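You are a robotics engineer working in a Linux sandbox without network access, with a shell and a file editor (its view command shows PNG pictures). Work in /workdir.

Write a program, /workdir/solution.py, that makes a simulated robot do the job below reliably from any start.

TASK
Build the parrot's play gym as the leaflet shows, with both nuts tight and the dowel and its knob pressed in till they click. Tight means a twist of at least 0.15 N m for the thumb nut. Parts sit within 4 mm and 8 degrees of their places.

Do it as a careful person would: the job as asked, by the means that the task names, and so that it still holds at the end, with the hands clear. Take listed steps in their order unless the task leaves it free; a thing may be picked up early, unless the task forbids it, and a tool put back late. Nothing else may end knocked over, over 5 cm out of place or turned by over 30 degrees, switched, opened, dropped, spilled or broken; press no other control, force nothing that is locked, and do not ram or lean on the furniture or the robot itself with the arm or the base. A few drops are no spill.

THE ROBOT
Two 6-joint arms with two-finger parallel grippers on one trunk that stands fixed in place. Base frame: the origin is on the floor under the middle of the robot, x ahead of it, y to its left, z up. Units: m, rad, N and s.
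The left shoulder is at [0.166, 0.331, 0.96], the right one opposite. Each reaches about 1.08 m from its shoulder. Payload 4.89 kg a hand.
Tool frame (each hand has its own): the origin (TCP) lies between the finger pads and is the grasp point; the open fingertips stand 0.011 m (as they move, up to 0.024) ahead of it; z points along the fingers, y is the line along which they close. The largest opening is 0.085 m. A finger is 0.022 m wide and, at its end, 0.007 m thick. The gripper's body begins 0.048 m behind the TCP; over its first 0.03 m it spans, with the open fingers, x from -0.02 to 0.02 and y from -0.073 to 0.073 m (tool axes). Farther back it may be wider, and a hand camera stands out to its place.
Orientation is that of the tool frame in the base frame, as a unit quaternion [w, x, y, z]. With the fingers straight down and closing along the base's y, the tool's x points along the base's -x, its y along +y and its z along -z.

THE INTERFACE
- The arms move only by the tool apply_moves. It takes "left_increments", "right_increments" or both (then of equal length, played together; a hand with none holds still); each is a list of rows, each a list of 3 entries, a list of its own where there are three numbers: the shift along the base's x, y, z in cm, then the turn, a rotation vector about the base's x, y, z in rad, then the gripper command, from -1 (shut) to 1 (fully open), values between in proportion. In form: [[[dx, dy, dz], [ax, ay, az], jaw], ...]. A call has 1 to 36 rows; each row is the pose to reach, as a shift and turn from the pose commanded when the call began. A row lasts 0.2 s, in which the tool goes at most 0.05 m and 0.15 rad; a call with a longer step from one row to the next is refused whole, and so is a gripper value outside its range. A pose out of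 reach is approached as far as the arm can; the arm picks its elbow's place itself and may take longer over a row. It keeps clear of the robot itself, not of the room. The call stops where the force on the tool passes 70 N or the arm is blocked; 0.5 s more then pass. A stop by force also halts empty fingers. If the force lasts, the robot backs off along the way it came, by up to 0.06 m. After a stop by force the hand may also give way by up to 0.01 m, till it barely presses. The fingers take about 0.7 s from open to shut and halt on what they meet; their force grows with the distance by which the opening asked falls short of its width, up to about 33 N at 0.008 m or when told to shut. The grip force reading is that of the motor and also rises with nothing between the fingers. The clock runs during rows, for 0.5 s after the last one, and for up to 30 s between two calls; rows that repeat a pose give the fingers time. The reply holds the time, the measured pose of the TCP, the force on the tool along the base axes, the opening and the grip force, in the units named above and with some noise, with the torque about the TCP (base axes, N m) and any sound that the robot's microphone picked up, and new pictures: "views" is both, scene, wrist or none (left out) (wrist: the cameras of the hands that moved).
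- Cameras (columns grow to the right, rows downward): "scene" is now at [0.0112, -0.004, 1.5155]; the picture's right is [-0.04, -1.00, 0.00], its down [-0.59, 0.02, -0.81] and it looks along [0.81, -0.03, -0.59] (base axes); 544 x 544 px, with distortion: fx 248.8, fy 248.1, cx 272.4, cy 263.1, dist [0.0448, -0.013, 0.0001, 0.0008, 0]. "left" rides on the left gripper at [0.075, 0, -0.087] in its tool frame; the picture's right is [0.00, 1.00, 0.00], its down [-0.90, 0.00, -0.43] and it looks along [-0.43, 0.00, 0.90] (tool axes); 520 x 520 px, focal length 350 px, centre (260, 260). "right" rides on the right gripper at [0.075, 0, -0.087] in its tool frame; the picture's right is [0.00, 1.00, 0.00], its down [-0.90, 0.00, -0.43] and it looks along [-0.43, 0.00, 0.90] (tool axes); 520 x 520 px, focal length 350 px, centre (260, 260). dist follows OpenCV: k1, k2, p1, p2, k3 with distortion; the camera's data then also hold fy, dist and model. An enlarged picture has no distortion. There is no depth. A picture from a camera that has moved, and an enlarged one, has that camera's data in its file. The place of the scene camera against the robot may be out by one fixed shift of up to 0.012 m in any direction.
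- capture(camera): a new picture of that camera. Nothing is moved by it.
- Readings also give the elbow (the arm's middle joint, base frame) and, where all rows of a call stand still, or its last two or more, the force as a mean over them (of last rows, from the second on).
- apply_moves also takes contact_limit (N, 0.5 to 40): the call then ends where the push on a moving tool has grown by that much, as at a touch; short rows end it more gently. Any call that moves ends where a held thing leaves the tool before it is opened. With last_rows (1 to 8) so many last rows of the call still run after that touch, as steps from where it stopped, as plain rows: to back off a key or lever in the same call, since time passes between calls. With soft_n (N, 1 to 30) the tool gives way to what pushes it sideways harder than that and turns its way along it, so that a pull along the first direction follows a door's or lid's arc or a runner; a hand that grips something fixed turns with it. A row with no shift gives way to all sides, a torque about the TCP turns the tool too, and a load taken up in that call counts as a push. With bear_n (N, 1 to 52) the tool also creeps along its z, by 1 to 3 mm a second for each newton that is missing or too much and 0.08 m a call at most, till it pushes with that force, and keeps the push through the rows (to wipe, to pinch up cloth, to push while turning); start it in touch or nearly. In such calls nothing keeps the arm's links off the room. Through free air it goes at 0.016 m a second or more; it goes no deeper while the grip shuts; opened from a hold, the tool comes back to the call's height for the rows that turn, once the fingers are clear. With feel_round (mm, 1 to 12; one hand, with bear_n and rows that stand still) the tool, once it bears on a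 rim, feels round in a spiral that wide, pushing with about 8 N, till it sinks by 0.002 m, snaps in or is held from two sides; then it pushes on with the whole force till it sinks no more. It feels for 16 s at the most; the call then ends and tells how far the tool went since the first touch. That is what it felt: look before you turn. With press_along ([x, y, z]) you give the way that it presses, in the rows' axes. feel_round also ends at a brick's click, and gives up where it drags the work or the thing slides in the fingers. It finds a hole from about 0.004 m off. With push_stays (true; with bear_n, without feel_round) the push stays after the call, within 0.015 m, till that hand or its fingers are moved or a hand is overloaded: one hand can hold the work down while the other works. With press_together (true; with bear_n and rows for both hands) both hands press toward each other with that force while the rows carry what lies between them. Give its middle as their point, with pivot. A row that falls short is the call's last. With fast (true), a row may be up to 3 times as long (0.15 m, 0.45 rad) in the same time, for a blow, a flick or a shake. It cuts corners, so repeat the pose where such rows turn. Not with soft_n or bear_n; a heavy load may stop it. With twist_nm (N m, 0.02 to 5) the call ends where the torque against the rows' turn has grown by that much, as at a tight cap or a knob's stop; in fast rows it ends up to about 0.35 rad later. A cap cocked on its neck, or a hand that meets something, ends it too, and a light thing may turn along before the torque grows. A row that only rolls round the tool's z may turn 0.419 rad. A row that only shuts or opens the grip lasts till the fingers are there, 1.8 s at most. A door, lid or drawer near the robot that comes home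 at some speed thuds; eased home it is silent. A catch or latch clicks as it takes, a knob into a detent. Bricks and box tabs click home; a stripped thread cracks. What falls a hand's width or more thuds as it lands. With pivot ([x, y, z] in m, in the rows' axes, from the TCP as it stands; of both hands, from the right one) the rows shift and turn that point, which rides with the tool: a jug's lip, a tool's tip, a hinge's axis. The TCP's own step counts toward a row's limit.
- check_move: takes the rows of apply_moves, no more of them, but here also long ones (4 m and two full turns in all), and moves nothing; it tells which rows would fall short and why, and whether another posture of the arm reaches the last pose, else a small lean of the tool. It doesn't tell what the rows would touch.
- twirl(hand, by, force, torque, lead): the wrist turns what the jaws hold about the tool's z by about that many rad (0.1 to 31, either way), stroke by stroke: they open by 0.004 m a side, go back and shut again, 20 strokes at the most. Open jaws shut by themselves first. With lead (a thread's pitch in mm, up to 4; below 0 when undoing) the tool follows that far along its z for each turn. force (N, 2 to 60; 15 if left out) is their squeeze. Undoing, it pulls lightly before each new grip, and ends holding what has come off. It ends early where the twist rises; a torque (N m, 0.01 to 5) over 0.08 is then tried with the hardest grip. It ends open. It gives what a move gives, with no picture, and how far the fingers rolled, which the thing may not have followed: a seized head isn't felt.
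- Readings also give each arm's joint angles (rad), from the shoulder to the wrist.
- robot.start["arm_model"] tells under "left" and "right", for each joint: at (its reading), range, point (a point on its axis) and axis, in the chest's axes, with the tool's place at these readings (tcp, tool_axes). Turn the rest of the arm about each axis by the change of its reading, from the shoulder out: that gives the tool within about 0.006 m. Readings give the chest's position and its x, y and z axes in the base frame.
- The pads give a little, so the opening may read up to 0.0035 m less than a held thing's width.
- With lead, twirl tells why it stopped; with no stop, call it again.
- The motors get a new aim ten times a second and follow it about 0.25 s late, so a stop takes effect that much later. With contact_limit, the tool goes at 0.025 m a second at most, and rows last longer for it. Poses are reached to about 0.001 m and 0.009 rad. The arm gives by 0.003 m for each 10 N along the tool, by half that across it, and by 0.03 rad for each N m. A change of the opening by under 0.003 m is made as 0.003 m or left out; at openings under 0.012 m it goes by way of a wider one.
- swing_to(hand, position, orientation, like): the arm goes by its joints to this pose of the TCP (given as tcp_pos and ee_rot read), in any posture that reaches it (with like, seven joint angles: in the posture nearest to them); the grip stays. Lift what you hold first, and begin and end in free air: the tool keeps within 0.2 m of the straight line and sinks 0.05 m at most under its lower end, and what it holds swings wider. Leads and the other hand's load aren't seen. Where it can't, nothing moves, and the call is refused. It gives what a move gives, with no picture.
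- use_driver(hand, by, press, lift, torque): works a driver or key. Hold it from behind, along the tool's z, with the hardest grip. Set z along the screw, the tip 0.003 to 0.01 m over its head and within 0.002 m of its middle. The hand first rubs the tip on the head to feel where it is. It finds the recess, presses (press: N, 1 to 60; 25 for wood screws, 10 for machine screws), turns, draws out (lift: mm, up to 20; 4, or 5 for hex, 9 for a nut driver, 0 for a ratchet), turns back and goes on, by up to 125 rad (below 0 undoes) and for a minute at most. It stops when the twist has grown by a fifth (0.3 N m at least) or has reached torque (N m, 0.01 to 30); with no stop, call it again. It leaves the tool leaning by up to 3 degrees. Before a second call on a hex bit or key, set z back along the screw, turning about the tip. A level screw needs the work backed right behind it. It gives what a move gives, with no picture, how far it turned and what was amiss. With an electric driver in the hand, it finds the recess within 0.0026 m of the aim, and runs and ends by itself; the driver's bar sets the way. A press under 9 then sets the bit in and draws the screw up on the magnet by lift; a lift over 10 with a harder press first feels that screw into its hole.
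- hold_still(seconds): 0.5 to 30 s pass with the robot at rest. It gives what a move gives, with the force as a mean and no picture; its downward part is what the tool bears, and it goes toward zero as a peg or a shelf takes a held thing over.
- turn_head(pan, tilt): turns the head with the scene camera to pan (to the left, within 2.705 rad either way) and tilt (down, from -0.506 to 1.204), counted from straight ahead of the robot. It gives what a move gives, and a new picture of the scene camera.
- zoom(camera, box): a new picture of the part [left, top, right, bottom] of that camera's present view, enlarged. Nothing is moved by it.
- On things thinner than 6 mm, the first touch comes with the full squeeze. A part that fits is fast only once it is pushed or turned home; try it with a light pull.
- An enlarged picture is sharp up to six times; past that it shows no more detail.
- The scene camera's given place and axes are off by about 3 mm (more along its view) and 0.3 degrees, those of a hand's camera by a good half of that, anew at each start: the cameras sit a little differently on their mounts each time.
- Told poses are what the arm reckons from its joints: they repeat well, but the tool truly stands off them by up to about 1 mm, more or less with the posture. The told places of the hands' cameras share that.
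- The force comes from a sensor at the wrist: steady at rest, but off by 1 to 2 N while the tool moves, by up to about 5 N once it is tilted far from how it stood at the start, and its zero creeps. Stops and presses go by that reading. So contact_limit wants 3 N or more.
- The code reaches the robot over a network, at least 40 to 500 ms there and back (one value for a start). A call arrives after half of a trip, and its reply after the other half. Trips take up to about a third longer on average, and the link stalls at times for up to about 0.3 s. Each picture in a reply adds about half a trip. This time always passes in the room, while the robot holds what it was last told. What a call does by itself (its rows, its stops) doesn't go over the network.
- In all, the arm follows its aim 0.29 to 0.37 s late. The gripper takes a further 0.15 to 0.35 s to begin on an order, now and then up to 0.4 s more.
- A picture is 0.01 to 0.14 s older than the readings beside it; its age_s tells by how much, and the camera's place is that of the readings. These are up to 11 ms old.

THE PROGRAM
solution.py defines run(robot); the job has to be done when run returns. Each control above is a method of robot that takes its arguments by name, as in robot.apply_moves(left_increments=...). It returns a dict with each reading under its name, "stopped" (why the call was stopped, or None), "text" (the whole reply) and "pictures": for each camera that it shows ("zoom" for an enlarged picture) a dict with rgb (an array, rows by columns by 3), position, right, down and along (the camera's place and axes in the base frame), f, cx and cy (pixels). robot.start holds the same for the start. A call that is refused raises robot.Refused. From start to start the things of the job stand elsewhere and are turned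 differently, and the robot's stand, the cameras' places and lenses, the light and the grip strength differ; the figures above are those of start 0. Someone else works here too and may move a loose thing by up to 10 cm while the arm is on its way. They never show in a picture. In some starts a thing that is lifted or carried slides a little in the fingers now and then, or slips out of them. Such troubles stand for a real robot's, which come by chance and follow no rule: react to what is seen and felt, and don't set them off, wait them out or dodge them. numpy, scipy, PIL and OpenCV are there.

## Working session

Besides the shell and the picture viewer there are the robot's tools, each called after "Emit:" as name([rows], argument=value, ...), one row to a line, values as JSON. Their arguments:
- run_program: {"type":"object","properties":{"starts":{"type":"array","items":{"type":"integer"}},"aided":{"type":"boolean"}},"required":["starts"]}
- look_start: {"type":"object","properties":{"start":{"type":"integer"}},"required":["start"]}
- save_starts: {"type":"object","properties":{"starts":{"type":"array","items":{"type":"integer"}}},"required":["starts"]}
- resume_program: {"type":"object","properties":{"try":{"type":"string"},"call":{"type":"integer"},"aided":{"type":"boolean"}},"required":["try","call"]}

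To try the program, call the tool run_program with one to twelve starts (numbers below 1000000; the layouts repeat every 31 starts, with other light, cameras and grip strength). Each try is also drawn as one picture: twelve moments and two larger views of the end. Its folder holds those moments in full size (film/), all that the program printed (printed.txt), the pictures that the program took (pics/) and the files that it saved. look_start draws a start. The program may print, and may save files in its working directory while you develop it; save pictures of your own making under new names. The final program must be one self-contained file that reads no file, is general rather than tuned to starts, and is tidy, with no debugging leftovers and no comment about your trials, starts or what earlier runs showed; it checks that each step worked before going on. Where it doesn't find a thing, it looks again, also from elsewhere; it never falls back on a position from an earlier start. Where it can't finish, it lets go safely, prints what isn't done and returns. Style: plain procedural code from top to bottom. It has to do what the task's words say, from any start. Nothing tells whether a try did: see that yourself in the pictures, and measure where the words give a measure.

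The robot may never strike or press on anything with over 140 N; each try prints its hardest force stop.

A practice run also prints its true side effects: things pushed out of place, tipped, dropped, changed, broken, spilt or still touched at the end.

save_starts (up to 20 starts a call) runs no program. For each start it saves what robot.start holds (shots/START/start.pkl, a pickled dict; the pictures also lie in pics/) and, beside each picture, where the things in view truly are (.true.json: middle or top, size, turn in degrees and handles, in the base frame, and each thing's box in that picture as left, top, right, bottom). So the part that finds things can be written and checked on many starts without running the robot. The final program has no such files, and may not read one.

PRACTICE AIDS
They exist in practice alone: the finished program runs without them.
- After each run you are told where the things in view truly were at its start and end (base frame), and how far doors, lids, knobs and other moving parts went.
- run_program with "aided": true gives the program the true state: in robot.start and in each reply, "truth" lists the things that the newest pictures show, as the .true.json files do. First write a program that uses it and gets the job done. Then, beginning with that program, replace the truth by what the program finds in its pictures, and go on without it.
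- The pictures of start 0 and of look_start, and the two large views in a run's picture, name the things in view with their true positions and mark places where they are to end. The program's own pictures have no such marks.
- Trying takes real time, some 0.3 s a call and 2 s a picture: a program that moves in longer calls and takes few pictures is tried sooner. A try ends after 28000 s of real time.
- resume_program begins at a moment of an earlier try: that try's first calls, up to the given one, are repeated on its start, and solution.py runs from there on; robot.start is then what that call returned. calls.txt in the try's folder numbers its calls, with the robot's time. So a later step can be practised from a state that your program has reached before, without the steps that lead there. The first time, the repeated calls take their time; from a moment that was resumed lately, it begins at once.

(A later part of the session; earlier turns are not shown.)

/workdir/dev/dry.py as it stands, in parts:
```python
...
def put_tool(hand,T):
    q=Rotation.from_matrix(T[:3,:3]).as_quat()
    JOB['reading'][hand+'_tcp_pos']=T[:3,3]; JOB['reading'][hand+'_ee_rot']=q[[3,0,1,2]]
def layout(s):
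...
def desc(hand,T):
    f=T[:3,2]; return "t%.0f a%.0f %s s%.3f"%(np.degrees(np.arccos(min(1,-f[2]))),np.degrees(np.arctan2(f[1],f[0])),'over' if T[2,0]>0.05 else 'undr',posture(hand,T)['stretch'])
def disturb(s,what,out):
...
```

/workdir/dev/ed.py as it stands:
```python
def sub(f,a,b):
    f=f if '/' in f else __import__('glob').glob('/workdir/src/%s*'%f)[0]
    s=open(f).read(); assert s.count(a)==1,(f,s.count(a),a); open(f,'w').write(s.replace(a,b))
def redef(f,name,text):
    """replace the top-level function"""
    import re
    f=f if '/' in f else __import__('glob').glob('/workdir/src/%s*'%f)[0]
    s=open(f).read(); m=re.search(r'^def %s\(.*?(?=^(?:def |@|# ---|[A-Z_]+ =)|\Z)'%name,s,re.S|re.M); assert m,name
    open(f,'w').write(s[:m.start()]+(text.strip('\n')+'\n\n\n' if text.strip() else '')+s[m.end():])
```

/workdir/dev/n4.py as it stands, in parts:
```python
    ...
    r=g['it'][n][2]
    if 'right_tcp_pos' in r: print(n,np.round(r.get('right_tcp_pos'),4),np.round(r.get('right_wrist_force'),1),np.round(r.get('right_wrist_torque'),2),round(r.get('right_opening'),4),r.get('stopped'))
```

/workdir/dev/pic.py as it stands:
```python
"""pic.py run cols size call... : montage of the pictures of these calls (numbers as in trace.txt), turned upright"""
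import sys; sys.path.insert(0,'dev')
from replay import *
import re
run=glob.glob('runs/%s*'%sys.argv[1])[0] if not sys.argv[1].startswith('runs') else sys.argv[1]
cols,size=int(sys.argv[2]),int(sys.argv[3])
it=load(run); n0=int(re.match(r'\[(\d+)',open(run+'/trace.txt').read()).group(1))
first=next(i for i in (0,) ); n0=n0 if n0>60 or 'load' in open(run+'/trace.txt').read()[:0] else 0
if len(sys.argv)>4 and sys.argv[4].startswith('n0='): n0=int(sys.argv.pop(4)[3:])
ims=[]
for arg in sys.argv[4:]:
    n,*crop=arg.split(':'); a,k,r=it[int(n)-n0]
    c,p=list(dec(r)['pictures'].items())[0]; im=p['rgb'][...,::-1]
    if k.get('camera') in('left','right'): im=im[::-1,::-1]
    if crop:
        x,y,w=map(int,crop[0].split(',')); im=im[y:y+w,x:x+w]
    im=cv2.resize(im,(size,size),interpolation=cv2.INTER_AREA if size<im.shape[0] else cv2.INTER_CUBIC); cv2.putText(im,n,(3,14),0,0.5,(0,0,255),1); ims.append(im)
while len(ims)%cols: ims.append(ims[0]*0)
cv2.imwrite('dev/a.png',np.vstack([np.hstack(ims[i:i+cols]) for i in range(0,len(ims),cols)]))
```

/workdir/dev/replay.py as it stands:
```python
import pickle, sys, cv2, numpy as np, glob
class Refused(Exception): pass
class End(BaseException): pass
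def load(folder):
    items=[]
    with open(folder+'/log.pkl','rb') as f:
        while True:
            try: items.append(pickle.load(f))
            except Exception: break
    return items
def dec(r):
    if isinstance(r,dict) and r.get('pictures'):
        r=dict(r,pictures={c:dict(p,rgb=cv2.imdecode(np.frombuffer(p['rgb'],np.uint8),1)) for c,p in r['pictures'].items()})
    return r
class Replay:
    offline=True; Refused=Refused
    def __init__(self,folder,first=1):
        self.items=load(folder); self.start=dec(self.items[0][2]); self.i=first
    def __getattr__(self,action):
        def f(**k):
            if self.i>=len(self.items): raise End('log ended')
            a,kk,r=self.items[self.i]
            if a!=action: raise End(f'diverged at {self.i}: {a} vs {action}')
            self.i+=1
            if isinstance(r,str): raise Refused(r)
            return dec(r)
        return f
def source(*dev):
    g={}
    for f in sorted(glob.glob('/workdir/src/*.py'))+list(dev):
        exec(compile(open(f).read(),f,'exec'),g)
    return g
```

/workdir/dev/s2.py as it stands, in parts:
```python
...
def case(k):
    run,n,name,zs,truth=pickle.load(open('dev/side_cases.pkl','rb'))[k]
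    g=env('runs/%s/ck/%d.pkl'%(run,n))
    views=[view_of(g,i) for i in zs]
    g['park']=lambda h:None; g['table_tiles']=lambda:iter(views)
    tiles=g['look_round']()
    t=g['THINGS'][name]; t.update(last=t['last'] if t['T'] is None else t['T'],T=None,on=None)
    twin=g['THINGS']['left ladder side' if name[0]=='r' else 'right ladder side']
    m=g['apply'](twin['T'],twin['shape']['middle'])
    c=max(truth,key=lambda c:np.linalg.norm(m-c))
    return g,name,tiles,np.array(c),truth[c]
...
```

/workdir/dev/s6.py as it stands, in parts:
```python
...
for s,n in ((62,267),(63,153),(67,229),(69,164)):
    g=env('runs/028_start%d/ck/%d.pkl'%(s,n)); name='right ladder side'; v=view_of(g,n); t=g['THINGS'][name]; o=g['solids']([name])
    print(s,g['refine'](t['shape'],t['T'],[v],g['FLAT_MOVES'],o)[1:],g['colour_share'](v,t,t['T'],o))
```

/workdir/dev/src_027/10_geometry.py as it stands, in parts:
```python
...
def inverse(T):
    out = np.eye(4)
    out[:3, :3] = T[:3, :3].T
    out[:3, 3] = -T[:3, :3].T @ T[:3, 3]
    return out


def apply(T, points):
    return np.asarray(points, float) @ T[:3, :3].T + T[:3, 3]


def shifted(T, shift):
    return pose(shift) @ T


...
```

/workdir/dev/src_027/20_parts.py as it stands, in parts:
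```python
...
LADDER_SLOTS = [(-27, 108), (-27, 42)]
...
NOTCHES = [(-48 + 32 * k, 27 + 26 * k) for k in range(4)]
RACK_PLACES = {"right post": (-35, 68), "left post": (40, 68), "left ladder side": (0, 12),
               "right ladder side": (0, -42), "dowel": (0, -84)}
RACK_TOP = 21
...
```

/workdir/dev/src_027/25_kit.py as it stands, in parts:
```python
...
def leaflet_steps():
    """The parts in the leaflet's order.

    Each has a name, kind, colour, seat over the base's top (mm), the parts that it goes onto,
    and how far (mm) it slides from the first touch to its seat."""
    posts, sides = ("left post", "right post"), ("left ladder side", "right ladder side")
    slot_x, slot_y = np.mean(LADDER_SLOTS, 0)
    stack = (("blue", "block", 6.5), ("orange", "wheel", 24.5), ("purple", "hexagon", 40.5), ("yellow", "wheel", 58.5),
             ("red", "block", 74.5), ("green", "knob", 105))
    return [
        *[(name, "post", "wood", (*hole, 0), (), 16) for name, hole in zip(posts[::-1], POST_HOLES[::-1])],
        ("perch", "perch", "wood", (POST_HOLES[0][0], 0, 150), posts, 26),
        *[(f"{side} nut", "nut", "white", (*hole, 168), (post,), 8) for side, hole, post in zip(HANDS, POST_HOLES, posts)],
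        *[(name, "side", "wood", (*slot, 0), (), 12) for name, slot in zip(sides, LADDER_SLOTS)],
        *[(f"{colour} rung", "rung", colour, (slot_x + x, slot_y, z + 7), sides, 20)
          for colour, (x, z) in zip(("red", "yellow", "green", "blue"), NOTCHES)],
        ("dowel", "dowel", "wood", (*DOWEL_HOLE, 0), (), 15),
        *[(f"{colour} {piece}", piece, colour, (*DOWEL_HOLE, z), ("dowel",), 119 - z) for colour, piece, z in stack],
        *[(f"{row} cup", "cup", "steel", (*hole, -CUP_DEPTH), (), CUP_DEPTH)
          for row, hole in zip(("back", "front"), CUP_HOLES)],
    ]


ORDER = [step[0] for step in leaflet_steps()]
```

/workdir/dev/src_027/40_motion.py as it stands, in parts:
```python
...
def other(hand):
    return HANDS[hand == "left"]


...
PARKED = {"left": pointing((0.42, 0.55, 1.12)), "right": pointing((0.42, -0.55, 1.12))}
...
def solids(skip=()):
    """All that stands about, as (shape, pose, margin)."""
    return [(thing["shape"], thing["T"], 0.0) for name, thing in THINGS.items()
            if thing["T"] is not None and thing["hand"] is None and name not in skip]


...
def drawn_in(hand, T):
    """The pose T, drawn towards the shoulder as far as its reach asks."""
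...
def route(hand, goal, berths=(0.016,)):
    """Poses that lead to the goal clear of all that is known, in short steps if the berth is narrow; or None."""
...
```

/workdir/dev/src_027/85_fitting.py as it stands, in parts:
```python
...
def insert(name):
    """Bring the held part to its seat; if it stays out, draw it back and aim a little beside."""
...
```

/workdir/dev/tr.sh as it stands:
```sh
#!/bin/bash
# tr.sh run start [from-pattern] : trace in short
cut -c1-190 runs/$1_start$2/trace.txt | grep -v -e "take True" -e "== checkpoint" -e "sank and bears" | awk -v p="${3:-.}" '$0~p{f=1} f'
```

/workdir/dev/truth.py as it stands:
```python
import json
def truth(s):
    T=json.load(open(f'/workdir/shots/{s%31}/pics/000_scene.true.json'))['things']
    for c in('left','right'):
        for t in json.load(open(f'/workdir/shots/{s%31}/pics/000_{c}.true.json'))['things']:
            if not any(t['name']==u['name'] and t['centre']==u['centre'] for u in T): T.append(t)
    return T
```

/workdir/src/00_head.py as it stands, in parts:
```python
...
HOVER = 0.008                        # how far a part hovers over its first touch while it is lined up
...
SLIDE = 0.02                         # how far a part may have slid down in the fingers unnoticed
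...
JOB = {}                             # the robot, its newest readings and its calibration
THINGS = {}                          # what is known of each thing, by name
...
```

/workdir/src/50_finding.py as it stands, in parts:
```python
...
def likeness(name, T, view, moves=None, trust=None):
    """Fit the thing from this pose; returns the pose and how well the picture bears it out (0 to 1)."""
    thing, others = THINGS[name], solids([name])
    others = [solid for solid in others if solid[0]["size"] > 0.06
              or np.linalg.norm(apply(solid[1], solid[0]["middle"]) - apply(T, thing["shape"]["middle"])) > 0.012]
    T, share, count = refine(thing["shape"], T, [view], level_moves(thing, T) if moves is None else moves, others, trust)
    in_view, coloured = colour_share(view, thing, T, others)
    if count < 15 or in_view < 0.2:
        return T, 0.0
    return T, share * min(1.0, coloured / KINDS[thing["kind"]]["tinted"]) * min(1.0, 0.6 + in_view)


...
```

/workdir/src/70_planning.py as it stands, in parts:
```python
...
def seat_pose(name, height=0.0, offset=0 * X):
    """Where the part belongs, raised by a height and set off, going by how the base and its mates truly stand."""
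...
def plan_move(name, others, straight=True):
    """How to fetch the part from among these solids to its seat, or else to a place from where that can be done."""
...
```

```bash
cd /workdir; cat > /tmp/e4.py <<'EOF'
import sys; sys.path.insert(0,'dev')
from ed import *
sub('50_','''    if count < 15 or in_view < 0.2:
''','''    in_view = max(in_view, count / 400)
    if count < 15 or in_view < 0.2:
''')
EOF
python /tmp/e4.py; cat > dev/dry2.py <<'EOF'
"""routes of the carries"""
import sys; sys.path.insert(0,'dev')
from dry import *
swap='swap' in sys.argv
kinds=[a[2:] for a in sys.argv if a.startswith('--')] or ['side']
if swap:
    RACK_PLACES['left ladder side'],RACK_PLACES['right ladder side']=RACK_PLACES['right ladder side'],RACK_PLACES['left ladder side']
    ORDER[5],ORDER[6]=ORDER[6],ORDER[5]
for s in [int(a) for a in sys.argv[1:] if a.isdigit()]:
    layout(s); out=[]; disturb(s,None,[])
    JOB['reading']['left_opening']=JOB['reading']['right_opening']=0.02
    for name in ORDER:
        th=THINGS[name]
        if th['kind'] in kinds:
            p=plan_move(name,solids([name]))
            if p is None or not p['final']: out.append(name+' none')
            else:
                h=p['hand']; put_tool(other(h),PARKED[other(h)]); put_tool(h,shifted(p['take'],Z*p['source']['lift'])); JOB['reading'][h+'_opening']=p['width']
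                th.update(hand=h,in_hand=inverse(p['leave'])@p['target']['T'],width=p['width'])
                r=route(h,drawn_in(h,seat_pose(name,th['entry']+HOVER+SLIDE)@inverse(th['in_hand'])),(0.016,0.008,0.003))
                if r is None: out.append(name+' no route')
                else:
                    m=np.array([apply(T@th['in_hand'],th['shape']['middle']) for T in r])
                    out.append('%s c%.1f t%s n%d x%.0f z%.0f/%.0f'%(name[:5],p['cost'],desc(h,p['leave'])[1:3],len(r),1000*m[:,0].min(),1000*m[:,2].mean(),1000*m[:,2].max()))
                th['hand']=None; put_tool(h,PARKED[h])
        th.update(T=seat_pose(name),on='base',done=True)
        if name==[n for n in ORDER if THINGS[n]['kind'] in kinds][-1]: break
    print(s,' | '.join(out),flush=True)
EOF
export OMP_NUM_THREADS=1; python dev/dry2.py $(seq 0 19) > /tmp/a.txt 2>&1 & python dev/dry2.py swap $(seq 0 19) > /tmp/b.txt 2>&1; wait; paste /tmp/a.txt /tmp/b.txt
```

```text
0 left  c1.0 t10 n13 x716 z895/930 | right c1.1 t20 n18 x618 z900/955	0 right c1.0 t10 n15 x716 z897/930 | left  c1.1 t20 n12 x716 z893/930
1 left  c1.0 t10 n12 x722 z893/930 | right c1.1 t20 n17 x619 z901/955	1 right c1.0 t10 n14 x724 z896/930 | left  c1.1 t20 n11 x722 z892/930
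2 left  c1.0 t10 n12 x769 z893/930 | right c1.1 t20 n18 x661 z900/955	2 right c1.0 t10 n14 x761 z896/930 | left  c1.1 t20 n11 x769 z892/930
3 left  c1.0 t10 n14 x759 z896/930 | right c1.1 t20 n18 x643 z900/955	3 right c1.0 t10 n15 x754 z897/930 | left  c1.1 t20 n12 x759 z893/930
4 left  c1.0 t10 n13 x702 z895/930 | right c1.1 t0  n17 x694 z957/1046	4 right c1.0 t10 n14 x712 z896/930 | left  c1.1 t20 n12 x702 z893/930
5 left  c1.0 t10 n13 x700 z895/930 | right c1.1 t20 n17 x628 z898/955	5 right c1.0 t10 n14 x700 z896/930 | left  c1.1 t20 n12 x700 z893/930
6 left  c1.0 t10 n13 x728 z895/930 | right c1.1 t20 n18 x621 z900/955	6 right c1.0 t10 n15 x727 z897/930 | left  c1.1 t20 n12 x728 z893/930
7 left  c1.0 t10 n13 x766 z895/930 | right c1.1 t20 n17 x638 z901/955	7 right c1.0 t10 n15 x763 z897/930 | left  c1.1 t20 n12 x766 z893/930
8 left  c1.0 t10 n13 x748 z895/930 | right c1.1 t20 n18 x647 z900/955	8 right c1.0 t10 n15 x750 z897/930 | left  c1.1 t20 n12 x748 z893/930
9 left  c1.0 t10 n14 x729 z896/930 | right c1.1 t20 n18 x631 z900/955	9 right c1.0 t10 n16 x731 z898/930 | left  c1.1 t20 n13 x729 z895/930
10 left  c1.0 t10 n13 x717 z895/930 | right c1.1 t20 n17 x642 z898/955	10 right c1.0 t10 n14 x715 z896/930 | left  c1.1 t20 n12 x717 z893/930
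11 left  c1.0 t10 n13 x733 z895/930 | right c1.1 t20 n17 x658 z898/955	11 right c1.0 t10 n14 x733 z896/930 | left  c1.1 t20 n12 x733 z893/930
12 left  c1.0 t10 n13 x723 z895/930 | right c1.1 t20 n18 x638 z900/955	12 right c1.0 t10 n14 x726 z896/930 | left  c1.1 t20 n12 x723 z893/930
13 left  c1.0 t10 n12 x729 z893/930 | right c1.1 t20 n18 x633 z900/955	13 right c1.0 t10 n14 x731 z896/930 | left  c1.1 t20 n11 x729 z892/930
14 left  c1.0 t10 n12 x760 z893/930 | right c1.1 t20 n14 x748 z930/973	14 right c1.0 t10 n14 x762 z896/930 | left  c1.1 t20 n11 x760 z892/930
15 left  c1.0 t10 n12 x732 z893/930 | right c1.1 t20 n17 x615 z901/955	15 right c1.0 t10 n14 x732 z896/930 | left  c1.1 t0  n11 x732 z892/930
16 left  c1.0 t10 n14 x750 z896/930 | right c1.1 t20 n18 x631 z900/955	16 right c1.0 t10 n15 x738 z897/930 | left  c1.1 t20 n12 x750 z893/930
17 left  c1.0 t10 n13 x746 z895/930 | right c1.1 t20 n17 x633 z901/955	17 right c1.0 t10 n14 x746 z896/930 | left  c1.1 t20 n11 x746 z892/930
18 left  c1.0 t10 n12 x725 z893/930 | right c1.1 t20 n14 x734 z930/973	18 right c1.0 t10 n14 x733 z896/930 | left  c1.1 t20 n11 x725 z892/930
19 left  c1.0 t10 n12 x749 z893/930 | right c1.1 t20 n14 x752 z930/973	19 right c1.0 t10 n14 x753 z896/930 | left  c1.1 t20 n11 x749 z892/930
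```

```bash
cd /workdir; cat > /tmp/e5.py <<'EOF'
import sys; sys.path.insert(0,'dev')
from ed import *
sub('20_','''"left ladder side": (0, 12),
               "right ladder side": (0, -42)''','''"right ladder side": (0, 12),
               "left ladder side": (0, -42)''')
sub('25_','in zip(sides, LADDER_SLOTS)]','in zip(sides[::-1], LADDER_SLOTS[::-1])]')
EOF
python /tmp/e5.py; grep -n "ladder side" src/*.py; dev/tr.sh 028 62 'plan right post' | head -22 | cut -c1-170;  dev/tr.sh 028 65 'DROP left' | grep -v -e "stock$" | cut -c1-170
```

```text
src/20_parts.py:12:RACK_PLACES = {"right post": (-35, 68), "left post": (40, 68), "right ladder side": (0, 12),
src/20_parts.py:13:               "left ladder side": (0, -42), "dowel": (0, -84)}
src/25_kit.py:53:    posts, sides = ("left post", "right post"), ("left ladder side", "right ladder side")
[48 158s] plan right post left c2.0 t30 a-4 undr s0.588 -> t30 a0 undr s0.779  grip [ -4.   0. 144.] (1s)
[50 164s]  sight right post True d(0.1 -0.1 0.0 | 0.0 0.0 0.2) ERR(0.7 0.6 0.1 t0)
[56 179s]  in hand 0.80 0.69 d(-0.3 0.4 0.0 | -0.1 -0.0 -0.0) ERR(-0.3 -0.2 -0.9 t0)
[58 181s]  in hand 0.84 0.77 d(0.2 -0.0 -0.0 | -0.1 0.0 -0.0) ERR(0.4 0.2 -0.7 t0)
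[59 184s]  lower short 15.9 dF [0.2 0.2 1.6] stopped
[60 186s]  bear 10 {} d(-0.3 0.0 -0.1 | -0.0 -0.3 0.1) F[-0.6  0.6  9.6] T[-0.02 -0.15  0.  ] o21.9 short 15.8
[61 203s]   text: the left tool went since the first touch: [-0.0001, -0.0003, -0.002]
[61 203s]  bear 12 {'feel_round': 4} d(0.0 -0.3 -1.8 | -0.1 0.1 0.1) F[-1.  -0.1  4.9] T[ 0.06 -0.11  0.05] o21.9 short 14.0
[66 208s]  in hand 0.75 0.72 d(-0.2 0.4 -0.0 | 0.1 0.0 0.0) ERR(1.5 0.3 -2.9 t1)
[68 211s]  in hand 0.82 0.77 d(-0.8 0.1 -0.0 | 0.1 0.0 0.0) ERR(0.1 0.1 -2.5 t1)
[69 214s]  lower short 13.6 dF [ 0.4 -0.2  1.7] stopped
[70 216s]  bear 10 {} d(0.2 0.1 -0.1 | -0.1 -0.4 0.1) F[-0.2  0.7 10.4] T[ 0.03 -0.04  0.01] o21.9 short 13.5
[71 233s]   text: the left tool went since the first touch: [0.0033, -0.0018, -0.0021]
[71 233s]  bear 12 {'feel_round': 4} d(3.1 -1.9 -1.9 | 0.7 0.0 0.5) F[0.5 2.8 5.8] T[ 0.38 -0.14 -0.02] o21.9 short 11.6
[76 238s]  in hand 0.50 0.47 0.57 0.46 d(-3.1 1.2 -3.1 | 0.6 1.3 -0.2) ERR(1.1 0.4 -8.0 t4)
[78 242s]  in hand 0.76 0.69 d(0.1 -0.2 0.0 | -0.1 -0.0 -0.0) ERR(1.6 -0.7 -7.6 t2)
[79 245s]  lower short 8.6 dF [ 0.8 -0.1  0.9] stopped
[80 248s]  bear 10 {} d(-0.2 -0.1 0.0 | 0.1 -0.4 0.0) F[-0.6  0.2  9.2] T[ 0.14 -0.06  0.03] o21.9 short 8.7
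[81 264s]   text: the left tool went since the first touch: [0.0002, -0.0006, -0.0022]
[81 264s]  bear 12 {'feel_round': 4} d(0.1 -0.4 -2.1 | 0.2 0.0 0.5) F[0.3 0.6 5.3] T[ 0.06 -0.16 -0.02] o21.9 short 6.6
[86 270s]  inspect right post False 0.40 (rival 0.38) d(-2.1 0.5 3.0 | 0.1 1.4 0.1) 
[89 282s]  inspect right post False 0.41 (rival 0.41) d(0.1 1.8 18.3 | 1.1 0.1 0.1) 
[128 339s] DROP left ladder side row 8 of 12 (805 228 858 y-4 l0)
[129 341s]   text: heard: thud
[129 341s] MISHAP in play the left ladder side has slipped out of the fingers
[133 345s]  has moved yellow rung ERR(294.5 313.9 740.1 t90)
[135 359s]  confirm scene ['(691 223 746 y-13 l90)', '(707 221 746 y77 l90)'] -> (684 216 759 y-21 l93) 0.89 all ['0.47', '0.89', '0.89', '0.89', '0.89'] own 296
[135 359s]  locate left ladder side True (684 216 759 y-21 l93) None ERR(0.9 0.6 -0.0 t94)
[169 471s]  locate yellow rung False None None 
[169 471s] plan left ladder side left c9.2 t35 a50 over s0.561 -> t60 a-30 undr s0.471 STAGE(775.0 175.0 776.6 y60.0 l0.0) grip [ 48.  24. 111.] (3s)
[172 486s]  sight left ladder side True d(-0.8 -0.8 0.0 | -0.0 -0.0 0.3) ERR(0.3 -0.3 -0.0 t94)
[178 501s]  in hand 0.60 0.81 d(0.3 -0.1 -1.3 | -0.1 0.0 -0.0) ERR(1.0 -0.5 -0.0 t1)
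[180 504s]  in hand 0.88 0.80 d(-0.0 -0.1 -0.1 | -0.0 0.1 -0.0) ERR(0.7 -0.5 0.4 t1)
[181 507s]  lower short 0.8 dF [0.  0.  0.7] stopped
[183 510s] plan left ladder side left c0.9 t10 a60 undr s0.653 -> t10 a-4 undr s0.640  grip [14.  0. 83.] (0s)
[185 515s]  sight left ladder side True d(-1.5 0.2 0.0 | 0.0 0.0 0.2) ERR(0.5 0.2 -0.4 t0)
[191 527s]  in hand 0.84 0.76 d(0.8 -0.5 0.0 | -0.0 0.0 0.0) ERR(0.3 0.2 -0.0 t0)
[193 530s]  in hand 0.94 0.87 d(-0.2 0.1 0.0 | 0.0 0.0 -0.0) ERR(0.8 0.2 -0.5 t0)
[194 534s]  lower short 12.1 dF [-0.2  0.   0.9] stopped
[195 536s]  bear 10 {} d(0.6 -0.3 -0.6 | 0.0 0.0 0.0) F[ 2.6 -0.1  9.6] T[ 0.03  0.35 -0.01] o12.0 short 11.5
[196 548s]   text: the left tool went since the first touch: [-0.0017, -0.0005, -0.0075]
[196 548s]  bear 12 {'feel_round': 4} d(-1.4 0.1 -7.6 | -0.0 -0.9 1.0) F[0.  0.2 2.1] T[-0.08  0.14  0.  ] o12.0 short 3.6
[200 552s]  inspect left ladder side True 0.81 (rival 0.78) d(-1.4 -0.6 2.3 | -0.1 1.3 0.8) ERR(3.4 -0.0 -7.4 t8)
[204 557s] plan right ladder side left c1.1 t20 a-0 undr s0.634 -> t20 a-4 undr s0.580  grip [-22.  -0.  59.] (1s)
[206 564s]  sight right ladder side True d(0.9 -0.2 0.0 | 0.0 0.0 0.0) ERR(1.5 -0.5 -0.4 t0)
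[211 578s] DROP right ladder side row 6 of 17 (646 310 921 y-1 l0)
[212 580s] MISHAP in play the right ladder side has slipped out of the fingers
[216 583s]  has moved red rung ERR(1.9 0.6 0.1 t0)
[218 604s]  confirm scene ['(727 428 746 y-27 l90)', '(727 428 746 y154 l90)'] -> (717 430 762 y-19 l77) 0.79 all ['0.79', '0.79', '0.79', '0.79'] own 408
[218 604s]  locate right ladder side True (717 430 762 y-19 l77) None ERR(0.3 -0.4 0.8 t76)
[220 615s]  confirm scene ['(795 423 749 y1 l0)', '(804 422 749 y172 l0)'] -> (794 422 749 y1 l0) 1.00 all ['1.00', '0.55', '0.93', '0.93', '0.93', '0.93'] own 166
[220 615s]  locate red rung True (794 422 749 y1 l0) None ERR(0.3 0.1 0.1 t0)
[220 615s] plan right ladder side left c6.5 t27 a-109 over s0.670 -> t50 a-0 undr s0.551 STAGE(775.0 100.0 776.6 y-90.0 l0.0) grip [ 48. -16. 118.] (1s)
[222 624s]  sight right ladder side True d(-0.2 0.3 0.0 | 0.0 -0.0 -0.0) ERR(0.1 -0.1 0.8 t76)
[228 640s]  in hand 0.74 0.49 d(1.5 -0.8 -0.0 | 0.0 -0.0 0.0) ERR(0.6 0.2 0.1 t0)
[230 643s]  in hand 0.76 0.62 d(-0.1 -0.0 0.0 | 0.0 -0.0 0.0) ERR(0.4 -0.6 0.3 t0)
[231 647s]  lower short 1.0 dF [0.6 0.3 0.7] stopped
[233 650s] plan right ladder side left c0.9 t10 a-90 undr s0.674 -> t10 a-4 undr s0.656  grip [14.  0. 83.] (0s)
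[235 655s]  sight right ladder side True d(-0.9 0.2 0.0 | 0.0 0.0 0.2) ERR(0.1 -0.8 -0.4 t0)
[241 667s]  in hand 0.84 0.77 d(0.4 0.5 -0.0 | 0.0 -0.0 -0.0) ERR(1.6 -0.0 -0.8 t0)
[243 670s]  in hand 0.90 0.82 d(-0.0 0.1 0.0 | 0.0 -0.0 -0.0) ERR(1.0 -0.1 0.0 t0)
[244 674s]  lower short 11.4 dF [ 0.5 -0.4  1. ] stopped
[245 676s]  bear 10 {} d(0.7 -0.5 -1.0 | 0.3 -0.1 0.0) F[ 4.3 -0.6  8.5] T[-0.01  0.22  0.04] o12.0 short 10.4
[246 681s]   text: the left tool went since the first touch: [0.0008, 0.0006, -0.0115]
[246 681s]  bear 12 {'feel_round': 4} d(0.7 0.2 -11.6 | -0.0 -0.8 1.5) F[ 1.6 -0.5  1.6] T[0.   0.09 0.02] o12.0 short -1.4
[249 685s]  base True d(2.4 -0.7 0.0 | 0.0 0.0 0.5) ERR(0.4 -0.3 0.1 t0)
[249 685s]  inspect right ladder side True 0.91 (rival 0.78) d(-0.1 -0.1 -0.9 | -0.2 0.3 0.5) ERR(0.9 -0.7 0.6 t0)
[265 690s] plan dowel left c2.4 t30 a-0 undr s0.618 -> t30 a-18 undr s0.570  grip [-9.  3. 39.] (3s)
[267 704s]  sight dowel True d(0.0 0.1 0.0 | 0.0 0.0 0.0) true?
[272 716s] DROP dowel row 0 of 14 (799 345 932 y15 l0)
[273 717s] MISHAP in play the dowel has slipped out of the fingers
[279 729s]  confirm scene ['(808 323 769 y3 l93)'] -> (804 324 762 y92 l105) 0.65 all ['0.59', '0.54', '0.61', '0.52', '0.54', '0.65'] own 238
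[281 748s]  confirm scene ['(743 268 828 y1 l0)'] -> None 0.00 all [] own 238
[283 781s]  confirm scene ['(789 319 778 y-103 l100)'] -> (806 324 761 y132 l103) 0.67 all ['0.64', '0.56', '0.60', '0.47', '0.67'] own 221
[283 781s]  locate dowel True (806 324 761 y132 l103) None true?
[283 781s] plan dowel left c5.9 t43 a1 undr s0.496 -> t60 a72 over s0.750  grip [ -3. -11.  62.] (5s)
[285 804s]  sight dowel True d(-2.5 0.5 0.0 | 0.0 -0.0 -0.1) true?
[291 821s]  in hand 0.78 0.68 d(-0.8 0.3 -0.0 | -0.0 -0.0 -0.0) true?
[291 821s]  base True d(-0.0 -0.0 0.0 | 0.0 0.0 0.2) ERR(0.3 -0.3 0.1 t0)
[293 824s]  in hand 0.77 0.72 d(0.0 -0.0 -0.0 | -0.0 -0.0 -0.0) true?
[294 827s]  lower short 17.0 dF [0.6 0.6 0.9] stopped
[295 829s]  bear 10 {} d(-0.1 -0.1 0.0 | 0.0 -0.2 -0.1) F[ 0.5 -3.1 11.1] T[0.16 0.24 0.4 ] o9.7 short 17.1
[296 846s]   text: the left tool went since the first touch: [-0.0001, -0.0006, -0.0013]
[296 846s]  bear 12 {'feel_round': 4} d(0.1 -0.6 -1.3 | -0.3 -0.3 1.0) F[ 2.1 -5.5  7. ] T[-0.06  0.1   0.31] o9.7 short 15.7
[300 850s]  in hand 0.58 0.54 0.69 d(-3.1 -9.6 -1.1 | -9.9 3.2 -0.0) true?
[300 850s] MISHAP in line_up the dowel has shifted too far in the fingers
[304 860s] plan SHIFT dowel None
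[306 867s]  in hand 0.92 0.86 d(-0.3 -0.1 0.1 | 0.0 0.0 -0.0) true?
[308 870s]  in hand 0.93 0.86 d(-0.0 -0.0 0.1 | 0.0 0.0 -0.0) true?
[309 874s]  lower short 7.8 dF [-0.6  0.3 -3.8] stopped
[310 876s]  bear 16 {} d(-0.3 -0.3 -4.4 | -0.2 -0.4 0.4) F[ 0.   2.7 14.3] T[0.23 0.36 0.41] o9.7 short 3.4
[318 897s]   text: heard: snap
[318 897s]  bear 25 {} d(1.4 -0.5 -4.1 | -0.2 -0.6 -0.0) F[-2.   1.2 25.7] T[0.1  0.07 0.  ] o0.0 
[319 900s]  bear 6 {} d(-0.9 -0.1 0.2 | 0.2 0.4 0.0) F[ 0.4 -0.3  6.2] T[ 0.07 -0.03  0.02] o0.0 
[325 909s]  mate dowel d(-0.1 -0.0 0.0 | 0.4 -0.1 0.0) lean 0.45
[325 909s]  mate dowel d(0.1 0.1 0.0 | -0.0 0.1 -0.0) lean 0.44
[325 909s]  mate dowel d(-0.1 -0.1 0.0 | 0.1 -0.1 0.0) lean 0.52
[325 909s]  mate dowel d(0.1 0.1 0.0 | -0.0 0.1 -0.0) lean 0.47
[325 909s]  top off dowel [-0.  -0.8 -0. ]
```

```bash
cd /workdir; cat src/85_fitting.py; dev/tr.sh 028 62 | sed -n 1,14p | cut -c1-170; dev/tr.sh 028 62 'inspect right post False 0.41' | head -30 | cut -c1-170; grep -h -E " base |drawn|cameras" runs/028_start65/trace.txt | cut -c1-150
```

```text
# ---------------------------------------------------------------- building in

def short_of_seat(name):
    return THINGS[name]["T"][2, 3] - seat_pose(name)[2, 3]


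def bear_down(hand, force, **options):
    """Push straight down with this force."""
    play(hand, [JOB["aim"][hand]] * 7, bear_n=force, press_along=[0, 0, -1], **options)


def ease_off(hand):
    """Take the push off again: the arm's aim has crept on beyond the tool while it pushed."""
    for _ in range(5):
        push = reading(hand, "wrist_force")[2] - JOB["free force"][hand]
        if push > 14:
            bear_down(hand, 6)
        elif push > 2:
            play(hand, [shifted(JOB["aim"][hand], Z * push * 0.5 * MM)] * 2)
    JOB["aim"][hand] = tool(hand)


def drag(name):
    """Press on a loose part with the shut fingertips and draw it into the open; False if that can't be done."""
    thing, plan = THINGS[name], None if THINGS[name]["on"] else plan_drag(name)
    if plan is None:
        return False
    hand, at, shift = plan
    set_jaw(hand, 0.0)
    travel(hand, shifted(at, Z * LIFT_OFF))
    thing["doubt"] = True
    if feel_along(hand, line(tool(hand), shifted(at, -0.012 * Z), 0.002), 4):
        at = tool(hand)
        play(hand, [at] * 3 + line(at, shifted(at, shift), 0.004), bear_n=7, press_along=[0, 0, -1])
        ease_off(hand)
        thing["T"] = shifted(thing["T"], shift)
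    go_straight(hand, shifted(tool(hand), Z * LIFT_OFF), 0.005)
    return True


def press_home(hand, forces):
    """Push down ever harder until a click is heard."""
    for force in forces:
        if not JOB["clicked"]:
            bear_down(hand, force)
    ease_off(hand)


def press_top(name):
    """Press on the part's top with the shut fingertips, held as upright as the reach allows."""
    thing, others = THINGS[name], solids([name, *THINGS[name]["mates"]])
    top = apply(thing["T"], thing["shape"]["high"] * Z)
    poses = [(hand, pointing(top, yaw, pitch) @ pose(-Z * reach_of_tips(0.0)))
             for hand in HANDS for yaw in range(-180, 180, 15) for pitch in range(0, 35, 4)]
    for hand, T in sorted(poses, key=lambda pair: pose_costs(*pair, LIFT_OFF) + 40 * pair[1][2, 2]):
        if pose_costs(hand, T, LIFT_OFF) < np.inf and hand_room(hand, shifted(T, -0.012 * Z), 0.0, others, 0.004) >= 0.004:
            set_jaw(hand, 0.0)
            travel(hand, shifted(T, Z * LIFT_OFF))
            feel_along(hand, line(tool(hand), shifted(T, -0.01 * Z), 0.002), 5)
            press_home(hand, (25, 40, 52))
            go_straight(hand, shifted(T, Z * LIFT_OFF))
            return


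def swing_limits(hand, name, T, opening):
    """How far (rad) the tool can swing about the nut's axis from the pose T, clockwise and back."""
    others, axis, limits = solids([name]), THINGS[name]["T"][:3, 3], []
    for way in (-1, 1):
        angle = 0.0
        while angle < 2.0:
            U = turned(T, way * (angle + 0.06) * Z, axis)
            if posture(hand, U)["stretch"] > MAX_STRETCH - 0.008 or hand_room(hand, U, opening, others, 2 * MM) < LEAST_ROOM:
                break
            angle += 0.06
        limits.append(way * angle)
    return limits


def arc(T, axis, start, end, step=0.12):
    return [turned(T, angle * Z, axis) for angle in np.linspace(start, end, int(abs(end - start) / step) + 2)[1:]]


def tighten(hand, name):
    """Run the held nut down its stud, stroke by stroke, until it bears a twist; False if it never does."""
    thing, opening = THINGS[name], THINGS[name]["width"] + FINGER_GAP
    axis, T = thing["T"][:3, 3], tool(hand)
    grip = shifted(T, -Z * max(0.0, short_of_seat(name) - 2 * MM))
    end, start = swing_limits(hand, name, grip, opening)
    angle, turns = 0.0, 0.0
    for _ in range(int(25 * 2 * np.pi / (start - end)) if start - end > 0.3 else 0):
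        stopped = play(hand, arc(T, axis, angle, end), twist_nm=NUT_TWIST)
        reached = turn_between(T, tool(hand))[2]
        if stopped:
            reached -= 0.1
            play(hand, arc(T, axis, reached + 0.1, reached, 0.03) + [turned(T, reached * Z, axis)] * 2)
        twist = reading(hand, "wrist_torque")[2]
        turns += (angle - reached) / (2 * np.pi)
        height = seat_pose(name, max(0.0, thing["stop"] - turns * MM))[2, 3]
        thing.update(hand=None, on="base", T=pose([*axis[:2], height]))
        set_jaw(hand, opening)
        if stopped and twist - reading(hand, "wrist_torque")[2] > NUT_TWIST - 0.03:
            return True
        if turns > 10:
            break
        T, angle = grip, start
        glide(hand, arc(T, axis, reached, start))
        set_jaw(hand, 0.0)
        thing.update(hand=hand, in_hand=inverse(tool(hand)) @ thing["T"])
        check_hold(hand)
    return False


def thread_on(hand, name):
    """Find the dowel's tip with the held part's bore, trying round about if need be; False if it isn't found."""
    thing = THINGS[name]
    heights = thing["entry"] - np.arange(-3 * MM, min(12 * MM, thing["entry"] - thing["stop"]), 1.3 * MM)
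    for offset in [0 * X, *lathe([(3 * MM, 0)], 6), *lathe([(6 * MM, 0)], 12)]:
        poses = [seat_pose(name, height, offset) @ inverse(thing["in_hand"]) for height in heights]
        if feel_along(hand, line(tool(hand), poses[0], 0.003) + poses, 5):
            bear_down(hand, 8)
            ease_off(hand)
        if short_of_seat(name) < thing["entry"] - 4 * MM:
            return True
        go_straight(hand, shifted(tool(hand), Z * 0.005))
    return False


def work_in(hand, name, goal):
    """Lower the lined-up part to its goal, feeling for the way in if it is held up; False if it stays out."""
    thing = THINGS[name]
    enough, top, threaded = thing["stop"] + 1.5 * MM, thing["entry"] + HOVER, "dowel" in thing["mates"]
    if threaded:
        if not thread_on(hand, name):
            return False
        top = short_of_seat(name)
    lower(hand, name, goal, top, thing["entry"], 5)
    if short_of_seat(name) > enough:
        bear_down(hand, 10)
    if short_of_seat(name) > enough and not threaded:
        bear_down(hand, 12, feel_round=4)
    ease_off(hand)
    beside_stud = thing["kind"] == "nut" and short_of_seat(name) < 0
    return short_of_seat(name) < max(enough, thing["entry"] - 7.5 * MM) and not beside_stud


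def press_dowel(hand):
    """Press the held dowel home; hard only if the fingers have room to slide down to its collar."""
    thing, T = THINGS["dowel"], tool(hand)
    fingertips = apply(T, hand_shapes(in_mm(thing["width"]))[0]["cloud"])[:, 2].min()
    low = shifted(T, Z * (seat_pose("dowel")[2, 3] + 0.004 - fingertips))
    backed = in_reach(hand, low) and hand_room(hand, low, thing["width"], solids(), LEAST_ROOM) >= LEAST_ROOM
    press_home(hand, (18, 30, 42, 52) if backed else (16,))


def insert(name):
    """Bring the held part to its seat; if it stays out, draw it back and aim a little beside."""
    thing, hand = THINGS[name], THINGS[name]["hand"]
    JOB["clicked"], top = False, thing["entry"] + HOVER
    for offset in [0 * X] if "dowel" in thing["mates"] else 2.5 * MM * np.array([0 * X, X, -X, Y, -Y]):
        goal = functools.partial(seat_pose, name, offset=offset)
        line_up(hand, name, goal, top, True)
        if work_in(hand, name, goal):
            return
        if feel_along(hand, line(tool(hand), shifted(tool(hand), Z * max(0.0, top - short_of_seat(name))), 0.004), 18):
            return
    raise Mishap(f"the {name} does not go in")


def make_fast(name):
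    """Tighten or press home the part that is at its seat, if it is of that kind, and let go of it."""
    thing, hand = THINGS[name], THINGS[name]["hand"]
    if thing["kind"] == "nut":
        if hand is None:
            thing["T"], seat = seat_pose(name, max(0.0, short_of_seat(name))), dict(seat_site(name), lift=0.0)
            plan = choose_grip(seat, seat)
            if not (plan and take(name, plan)):
                raise Mishap(f"there is no grip for turning the {name}")
            hand = plan["hand"]
        thing["fast"] = tighten(hand, name)
    if hand:
        if thing["kind"] == "dowel":
            press_dowel(hand)
        thing.update(T=seat_pose(name, max(0.0, short_of_seat(name))), on="base")
        let_go(hand, name)
    if thing["kind"] in ("dowel", "knob"):
        if not JOB["clicked"]:
            press_top(name)
        thing["fast"] = JOB["clicked"]


def true_up(name):
    """Take the dowel by its top or by its knob and set it upright, for it can lean in its hole."""
    thing = THINGS[name]
    for _ in range(3):
        off = see_top(name)
        if np.linalg.norm(off) < 0.002:
            return
        place = site(name, thing["T"], 0.0, solids([name, "dowel"]))
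        for costs in place["costs"].values():
            costs[place["at"][..., 2, 3] < THINGS["base"]["T"][2, 3] + 0.135] = np.inf
        plan = choose_grip(place, place)
        if plan is None:
            raise Mishap(f"there is no grip for setting the {name} upright")
        hand, at, opening = plan["hand"], plan["take"], plan["width"] + FINGER_GAP
        travel(hand, plan["hover"])
        set_jaw(hand, opening)
        if not feel_along(hand, line(tool(hand), at, 0.005) + [at], 7):
            set_jaw(hand, 0.0)
            play(hand, line(at, shifted(at, -off), MM) + [shifted(at, -off)] * 2)
            set_jaw(hand, opening)
            thing["T"] = THINGS["base"]["T"] @ thing["seat"]
        go_straight(hand, shifted(plan["hover"], -off), 0.012)


[25 63s] cameras True ERR(0.3 0.4 0.6 t0)
[35 102s]  confirm left ['(1027 388 750 y148 l0)'] -> (1027 388 750 y148 l0) 1.04 all ['1.04', '0.98', '0.98', '0.97', '0.98', '0.98'] own 166
[35 102s]  locate blue rung True (1027 388 750 y148 l0) None ERR(0.7 -1.0 0.6 t0)
[41 121s]  drag False F[2.6 2.  0. ] T[-0.07 -0.11  0.34] o53.2
[44 124s]  drawn near d(-48.6 0.2 0.0 | 0.0 0.0 -0.0) ERR(-3.3 -0.5 0.6 t0) 0.922
[48 158s]  stock
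[48 158s] plan right post left c2.0 t30 a-4 undr s0.588 -> t30 a0 undr s0.779  grip [ -4.   0. 144.] (1s)
[50 164s]  sight right post True d(0.1 -0.1 0.0 | 0.0 0.0 0.2) ERR(0.7 0.6 0.1 t0)
[56 179s]  in hand 0.80 0.69 d(-0.3 0.4 0.0 | -0.1 -0.0 -0.0) ERR(-0.3 -0.2 -0.9 t0)
[58 181s]  in hand 0.84 0.77 d(0.2 -0.0 -0.0 | -0.1 0.0 -0.0) ERR(0.4 0.2 -0.7 t0)
[59 184s]  lower short 15.9 dF [0.2 0.2 1.6] stopped
[60 186s]  bear 10 {} d(-0.3 0.0 -0.1 | -0.0 -0.3 0.1) F[-0.6  0.6  9.6] T[-0.02 -0.15  0.  ] o21.9 short 15.8
[61 203s]   text: the left tool went since the first touch: [-0.0001, -0.0003, -0.002]
[61 203s]  bear 12 {'feel_round': 4} d(0.0 -0.3 -1.8 | -0.1 0.1 0.1) F[-1.  -0.1  4.9] T[ 0.06 -0.11  0.05] o21.9 short 14.0
[89 282s]  inspect right post False 0.41 (rival 0.41) d(0.1 1.8 18.3 | 1.1 0.1 0.1) 
[89 282s] MISHAP in advance the right post is not at home in its seat
[95 299s]  confirm scene ['(996 -57 776 y-0 l90)'] -> (996 -54 776 y1 l90) 0.71 all ['0.71', '0.70', '0.69', '0.59', '0.70', '0.59'] own 205
[95 299s]  locate right post True (996 -54 776 y1 l90) None ERR(2.8 1.8 -24.9 t73)
[95 299s]  stock
[95 299s] plan right post right c5.5 t30 a1 undr s0.774 -> t30 a90 undr s0.484 STAGE(650.0 -255.0 751.1 y90.0 l90.0) grip [-18.   0.  57.] (4s)
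[97 326s]  sight right post True d(1.1 -0.3 0.0 | 0.0 0.0 1.2) ERR(3.9 3.2 -24.9 t73)
[103 337s]  in hand 0.42 0.36 0.34 0.01 d(-0.2 0.2 0.0 | -0.0 -0.0 -0.0) ERR(-0.7 4.5 -24.0 t73)
[105 341s]  in hand 0.40 0.34 0.36 0.03 d(-0.2 0.0 -0.0 | 0.0 -0.0 0.0) ERR(-1.0 4.5 -23.8 t73)
[106 345s]  lower short -1.0 dF [-0.1  0.1 -0.1] stopped
[108 348s] plan right post right c3.4 t40 a-90 over s0.598 -> t50 a0 undr s0.662  grip [-18.   0.  66.] (0s)
[110 351s]  sight right post True d(0.5 -0.5 0.0 | 0.0 0.0 -0.7) ERR(-0.5 0.5 0.1 t90)
[116 365s]  in hand 0.67 0.63 d(-0.3 0.5 -0.0 | 0.0 0.0 -0.0) ERR(-6.6 -0.4 2.0 t7)
[118 367s]  in hand 0.74 0.69 d(0.0 0.1 0.0 | 0.0 0.0 -0.0) ERR(-6.6 -0.4 1.4 t6)
[119 370s]  lower short 17.2 dF [ 0.3 -0.2  0.9] stopped
[120 372s]  bear 10 {} d(-0.4 0.1 -0.1 | -0.1 -0.6 -0.2) F[-0.4 -0.8  9.8] T[-0.13 -0.19  0.05] o21.9 short 17.3
[121 383s]   text: the right tool went since the first touch: [0.0011, 0.0012, -0.0184]
[121 383s]  bear 12 {'feel_round': 4} d(1.2 1.2 -18.5 | 0.1 -1.3 0.6) F[ 0.4 -0.3 -0.3] T[-0.08 -0.12  0.01] o21.9 short -0.8
[124 386s]  inspect right post True 0.70 (rival 0.69) d(0.5 1.5 0.5 | 0.1 -0.2 -1.2) ERR(-3.2 -1.1 1.1 t0)
[128 391s]  stock
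[128 391s] plan left post left c1.1 t10 a-4 undr s0.744 -> t10 a0 undr s0.743  grip [ -1.  -0. 145.] (0s)
[130 396s]  sight left post True d(0.0 -0.5 0.0 | 0.0 0.0 -0.9) ERR(1.6 -0.1 0.1 t0)
[136 409s]  in hand 0.85 0.79 d(-0.4 -0.0 -0.0 | -0.1 0.0 0.0) ERR(0.4 -0.4 -0.8 t0)
[136 409s]  base True d(1.6 0.4 0.0 | 0.0 0.0 0.0) ERR(-0.2 -0.0 0.6 t0)
[138 412s]  in hand 0.91 0.84 d(-0.1 0.1 -0.0 | 0.0 0.0 0.0) ERR(1.1 -0.3 -0.6 t0)
[138 412s]  base True d(0.8 0.2 0.0 | 0.0 0.0 0.2) ERR(0.6 0.2 0.6 t0)
[139 417s]  lower short -0.7 dF [-0.1  0.3  0.3] stopped
[142 421s]  base True d(0.3 0.0 0.0 | 0.0 0.0 0.3) ERR(0.8 0.2 0.6 t0)
[142 421s]  inspect left post True 0.94 (rival 0.82) d(0.7 0.1 0.1 | 0.1 -0.3 0.4) ERR(0.1 0.0 1.1 t0)
[146 426s]  stock
[25 71s] cameras True ERR(0.1 -0.1 0.1 t0)
[114 309s]  drawn near d(-59.1 0.3 0.0 | 0.0 0.0 -0.0) ERR(-3.1 0.4 0.1 t0) 0.920
[249 685s]  base True d(2.4 -0.7 0.0 | 0.0 0.0 0.5) ERR(0.4 -0.3 0.1 t0)
[291 821s]  base True d(-0.0 -0.0 0.0 | 0.0 0.0 0.2) ERR(0.3 -0.3 0.1 t0)
```

```bash
cd /workdir; export OMP_NUM_THREADS=1; python dev/pic.py runs/028_start62 2 520 58 86; cp dev/a.png /tmp/a1.png; python dev/pic.py runs/028_start65 2 520 193 200; python -c "
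import cv2,numpy as np
cv2.imwrite('dev/a.png',np.vstack([cv2.imread('/tmp/a1.png'),cv2.imread('dev/a.png')]))"
```

```text
(no output)
```

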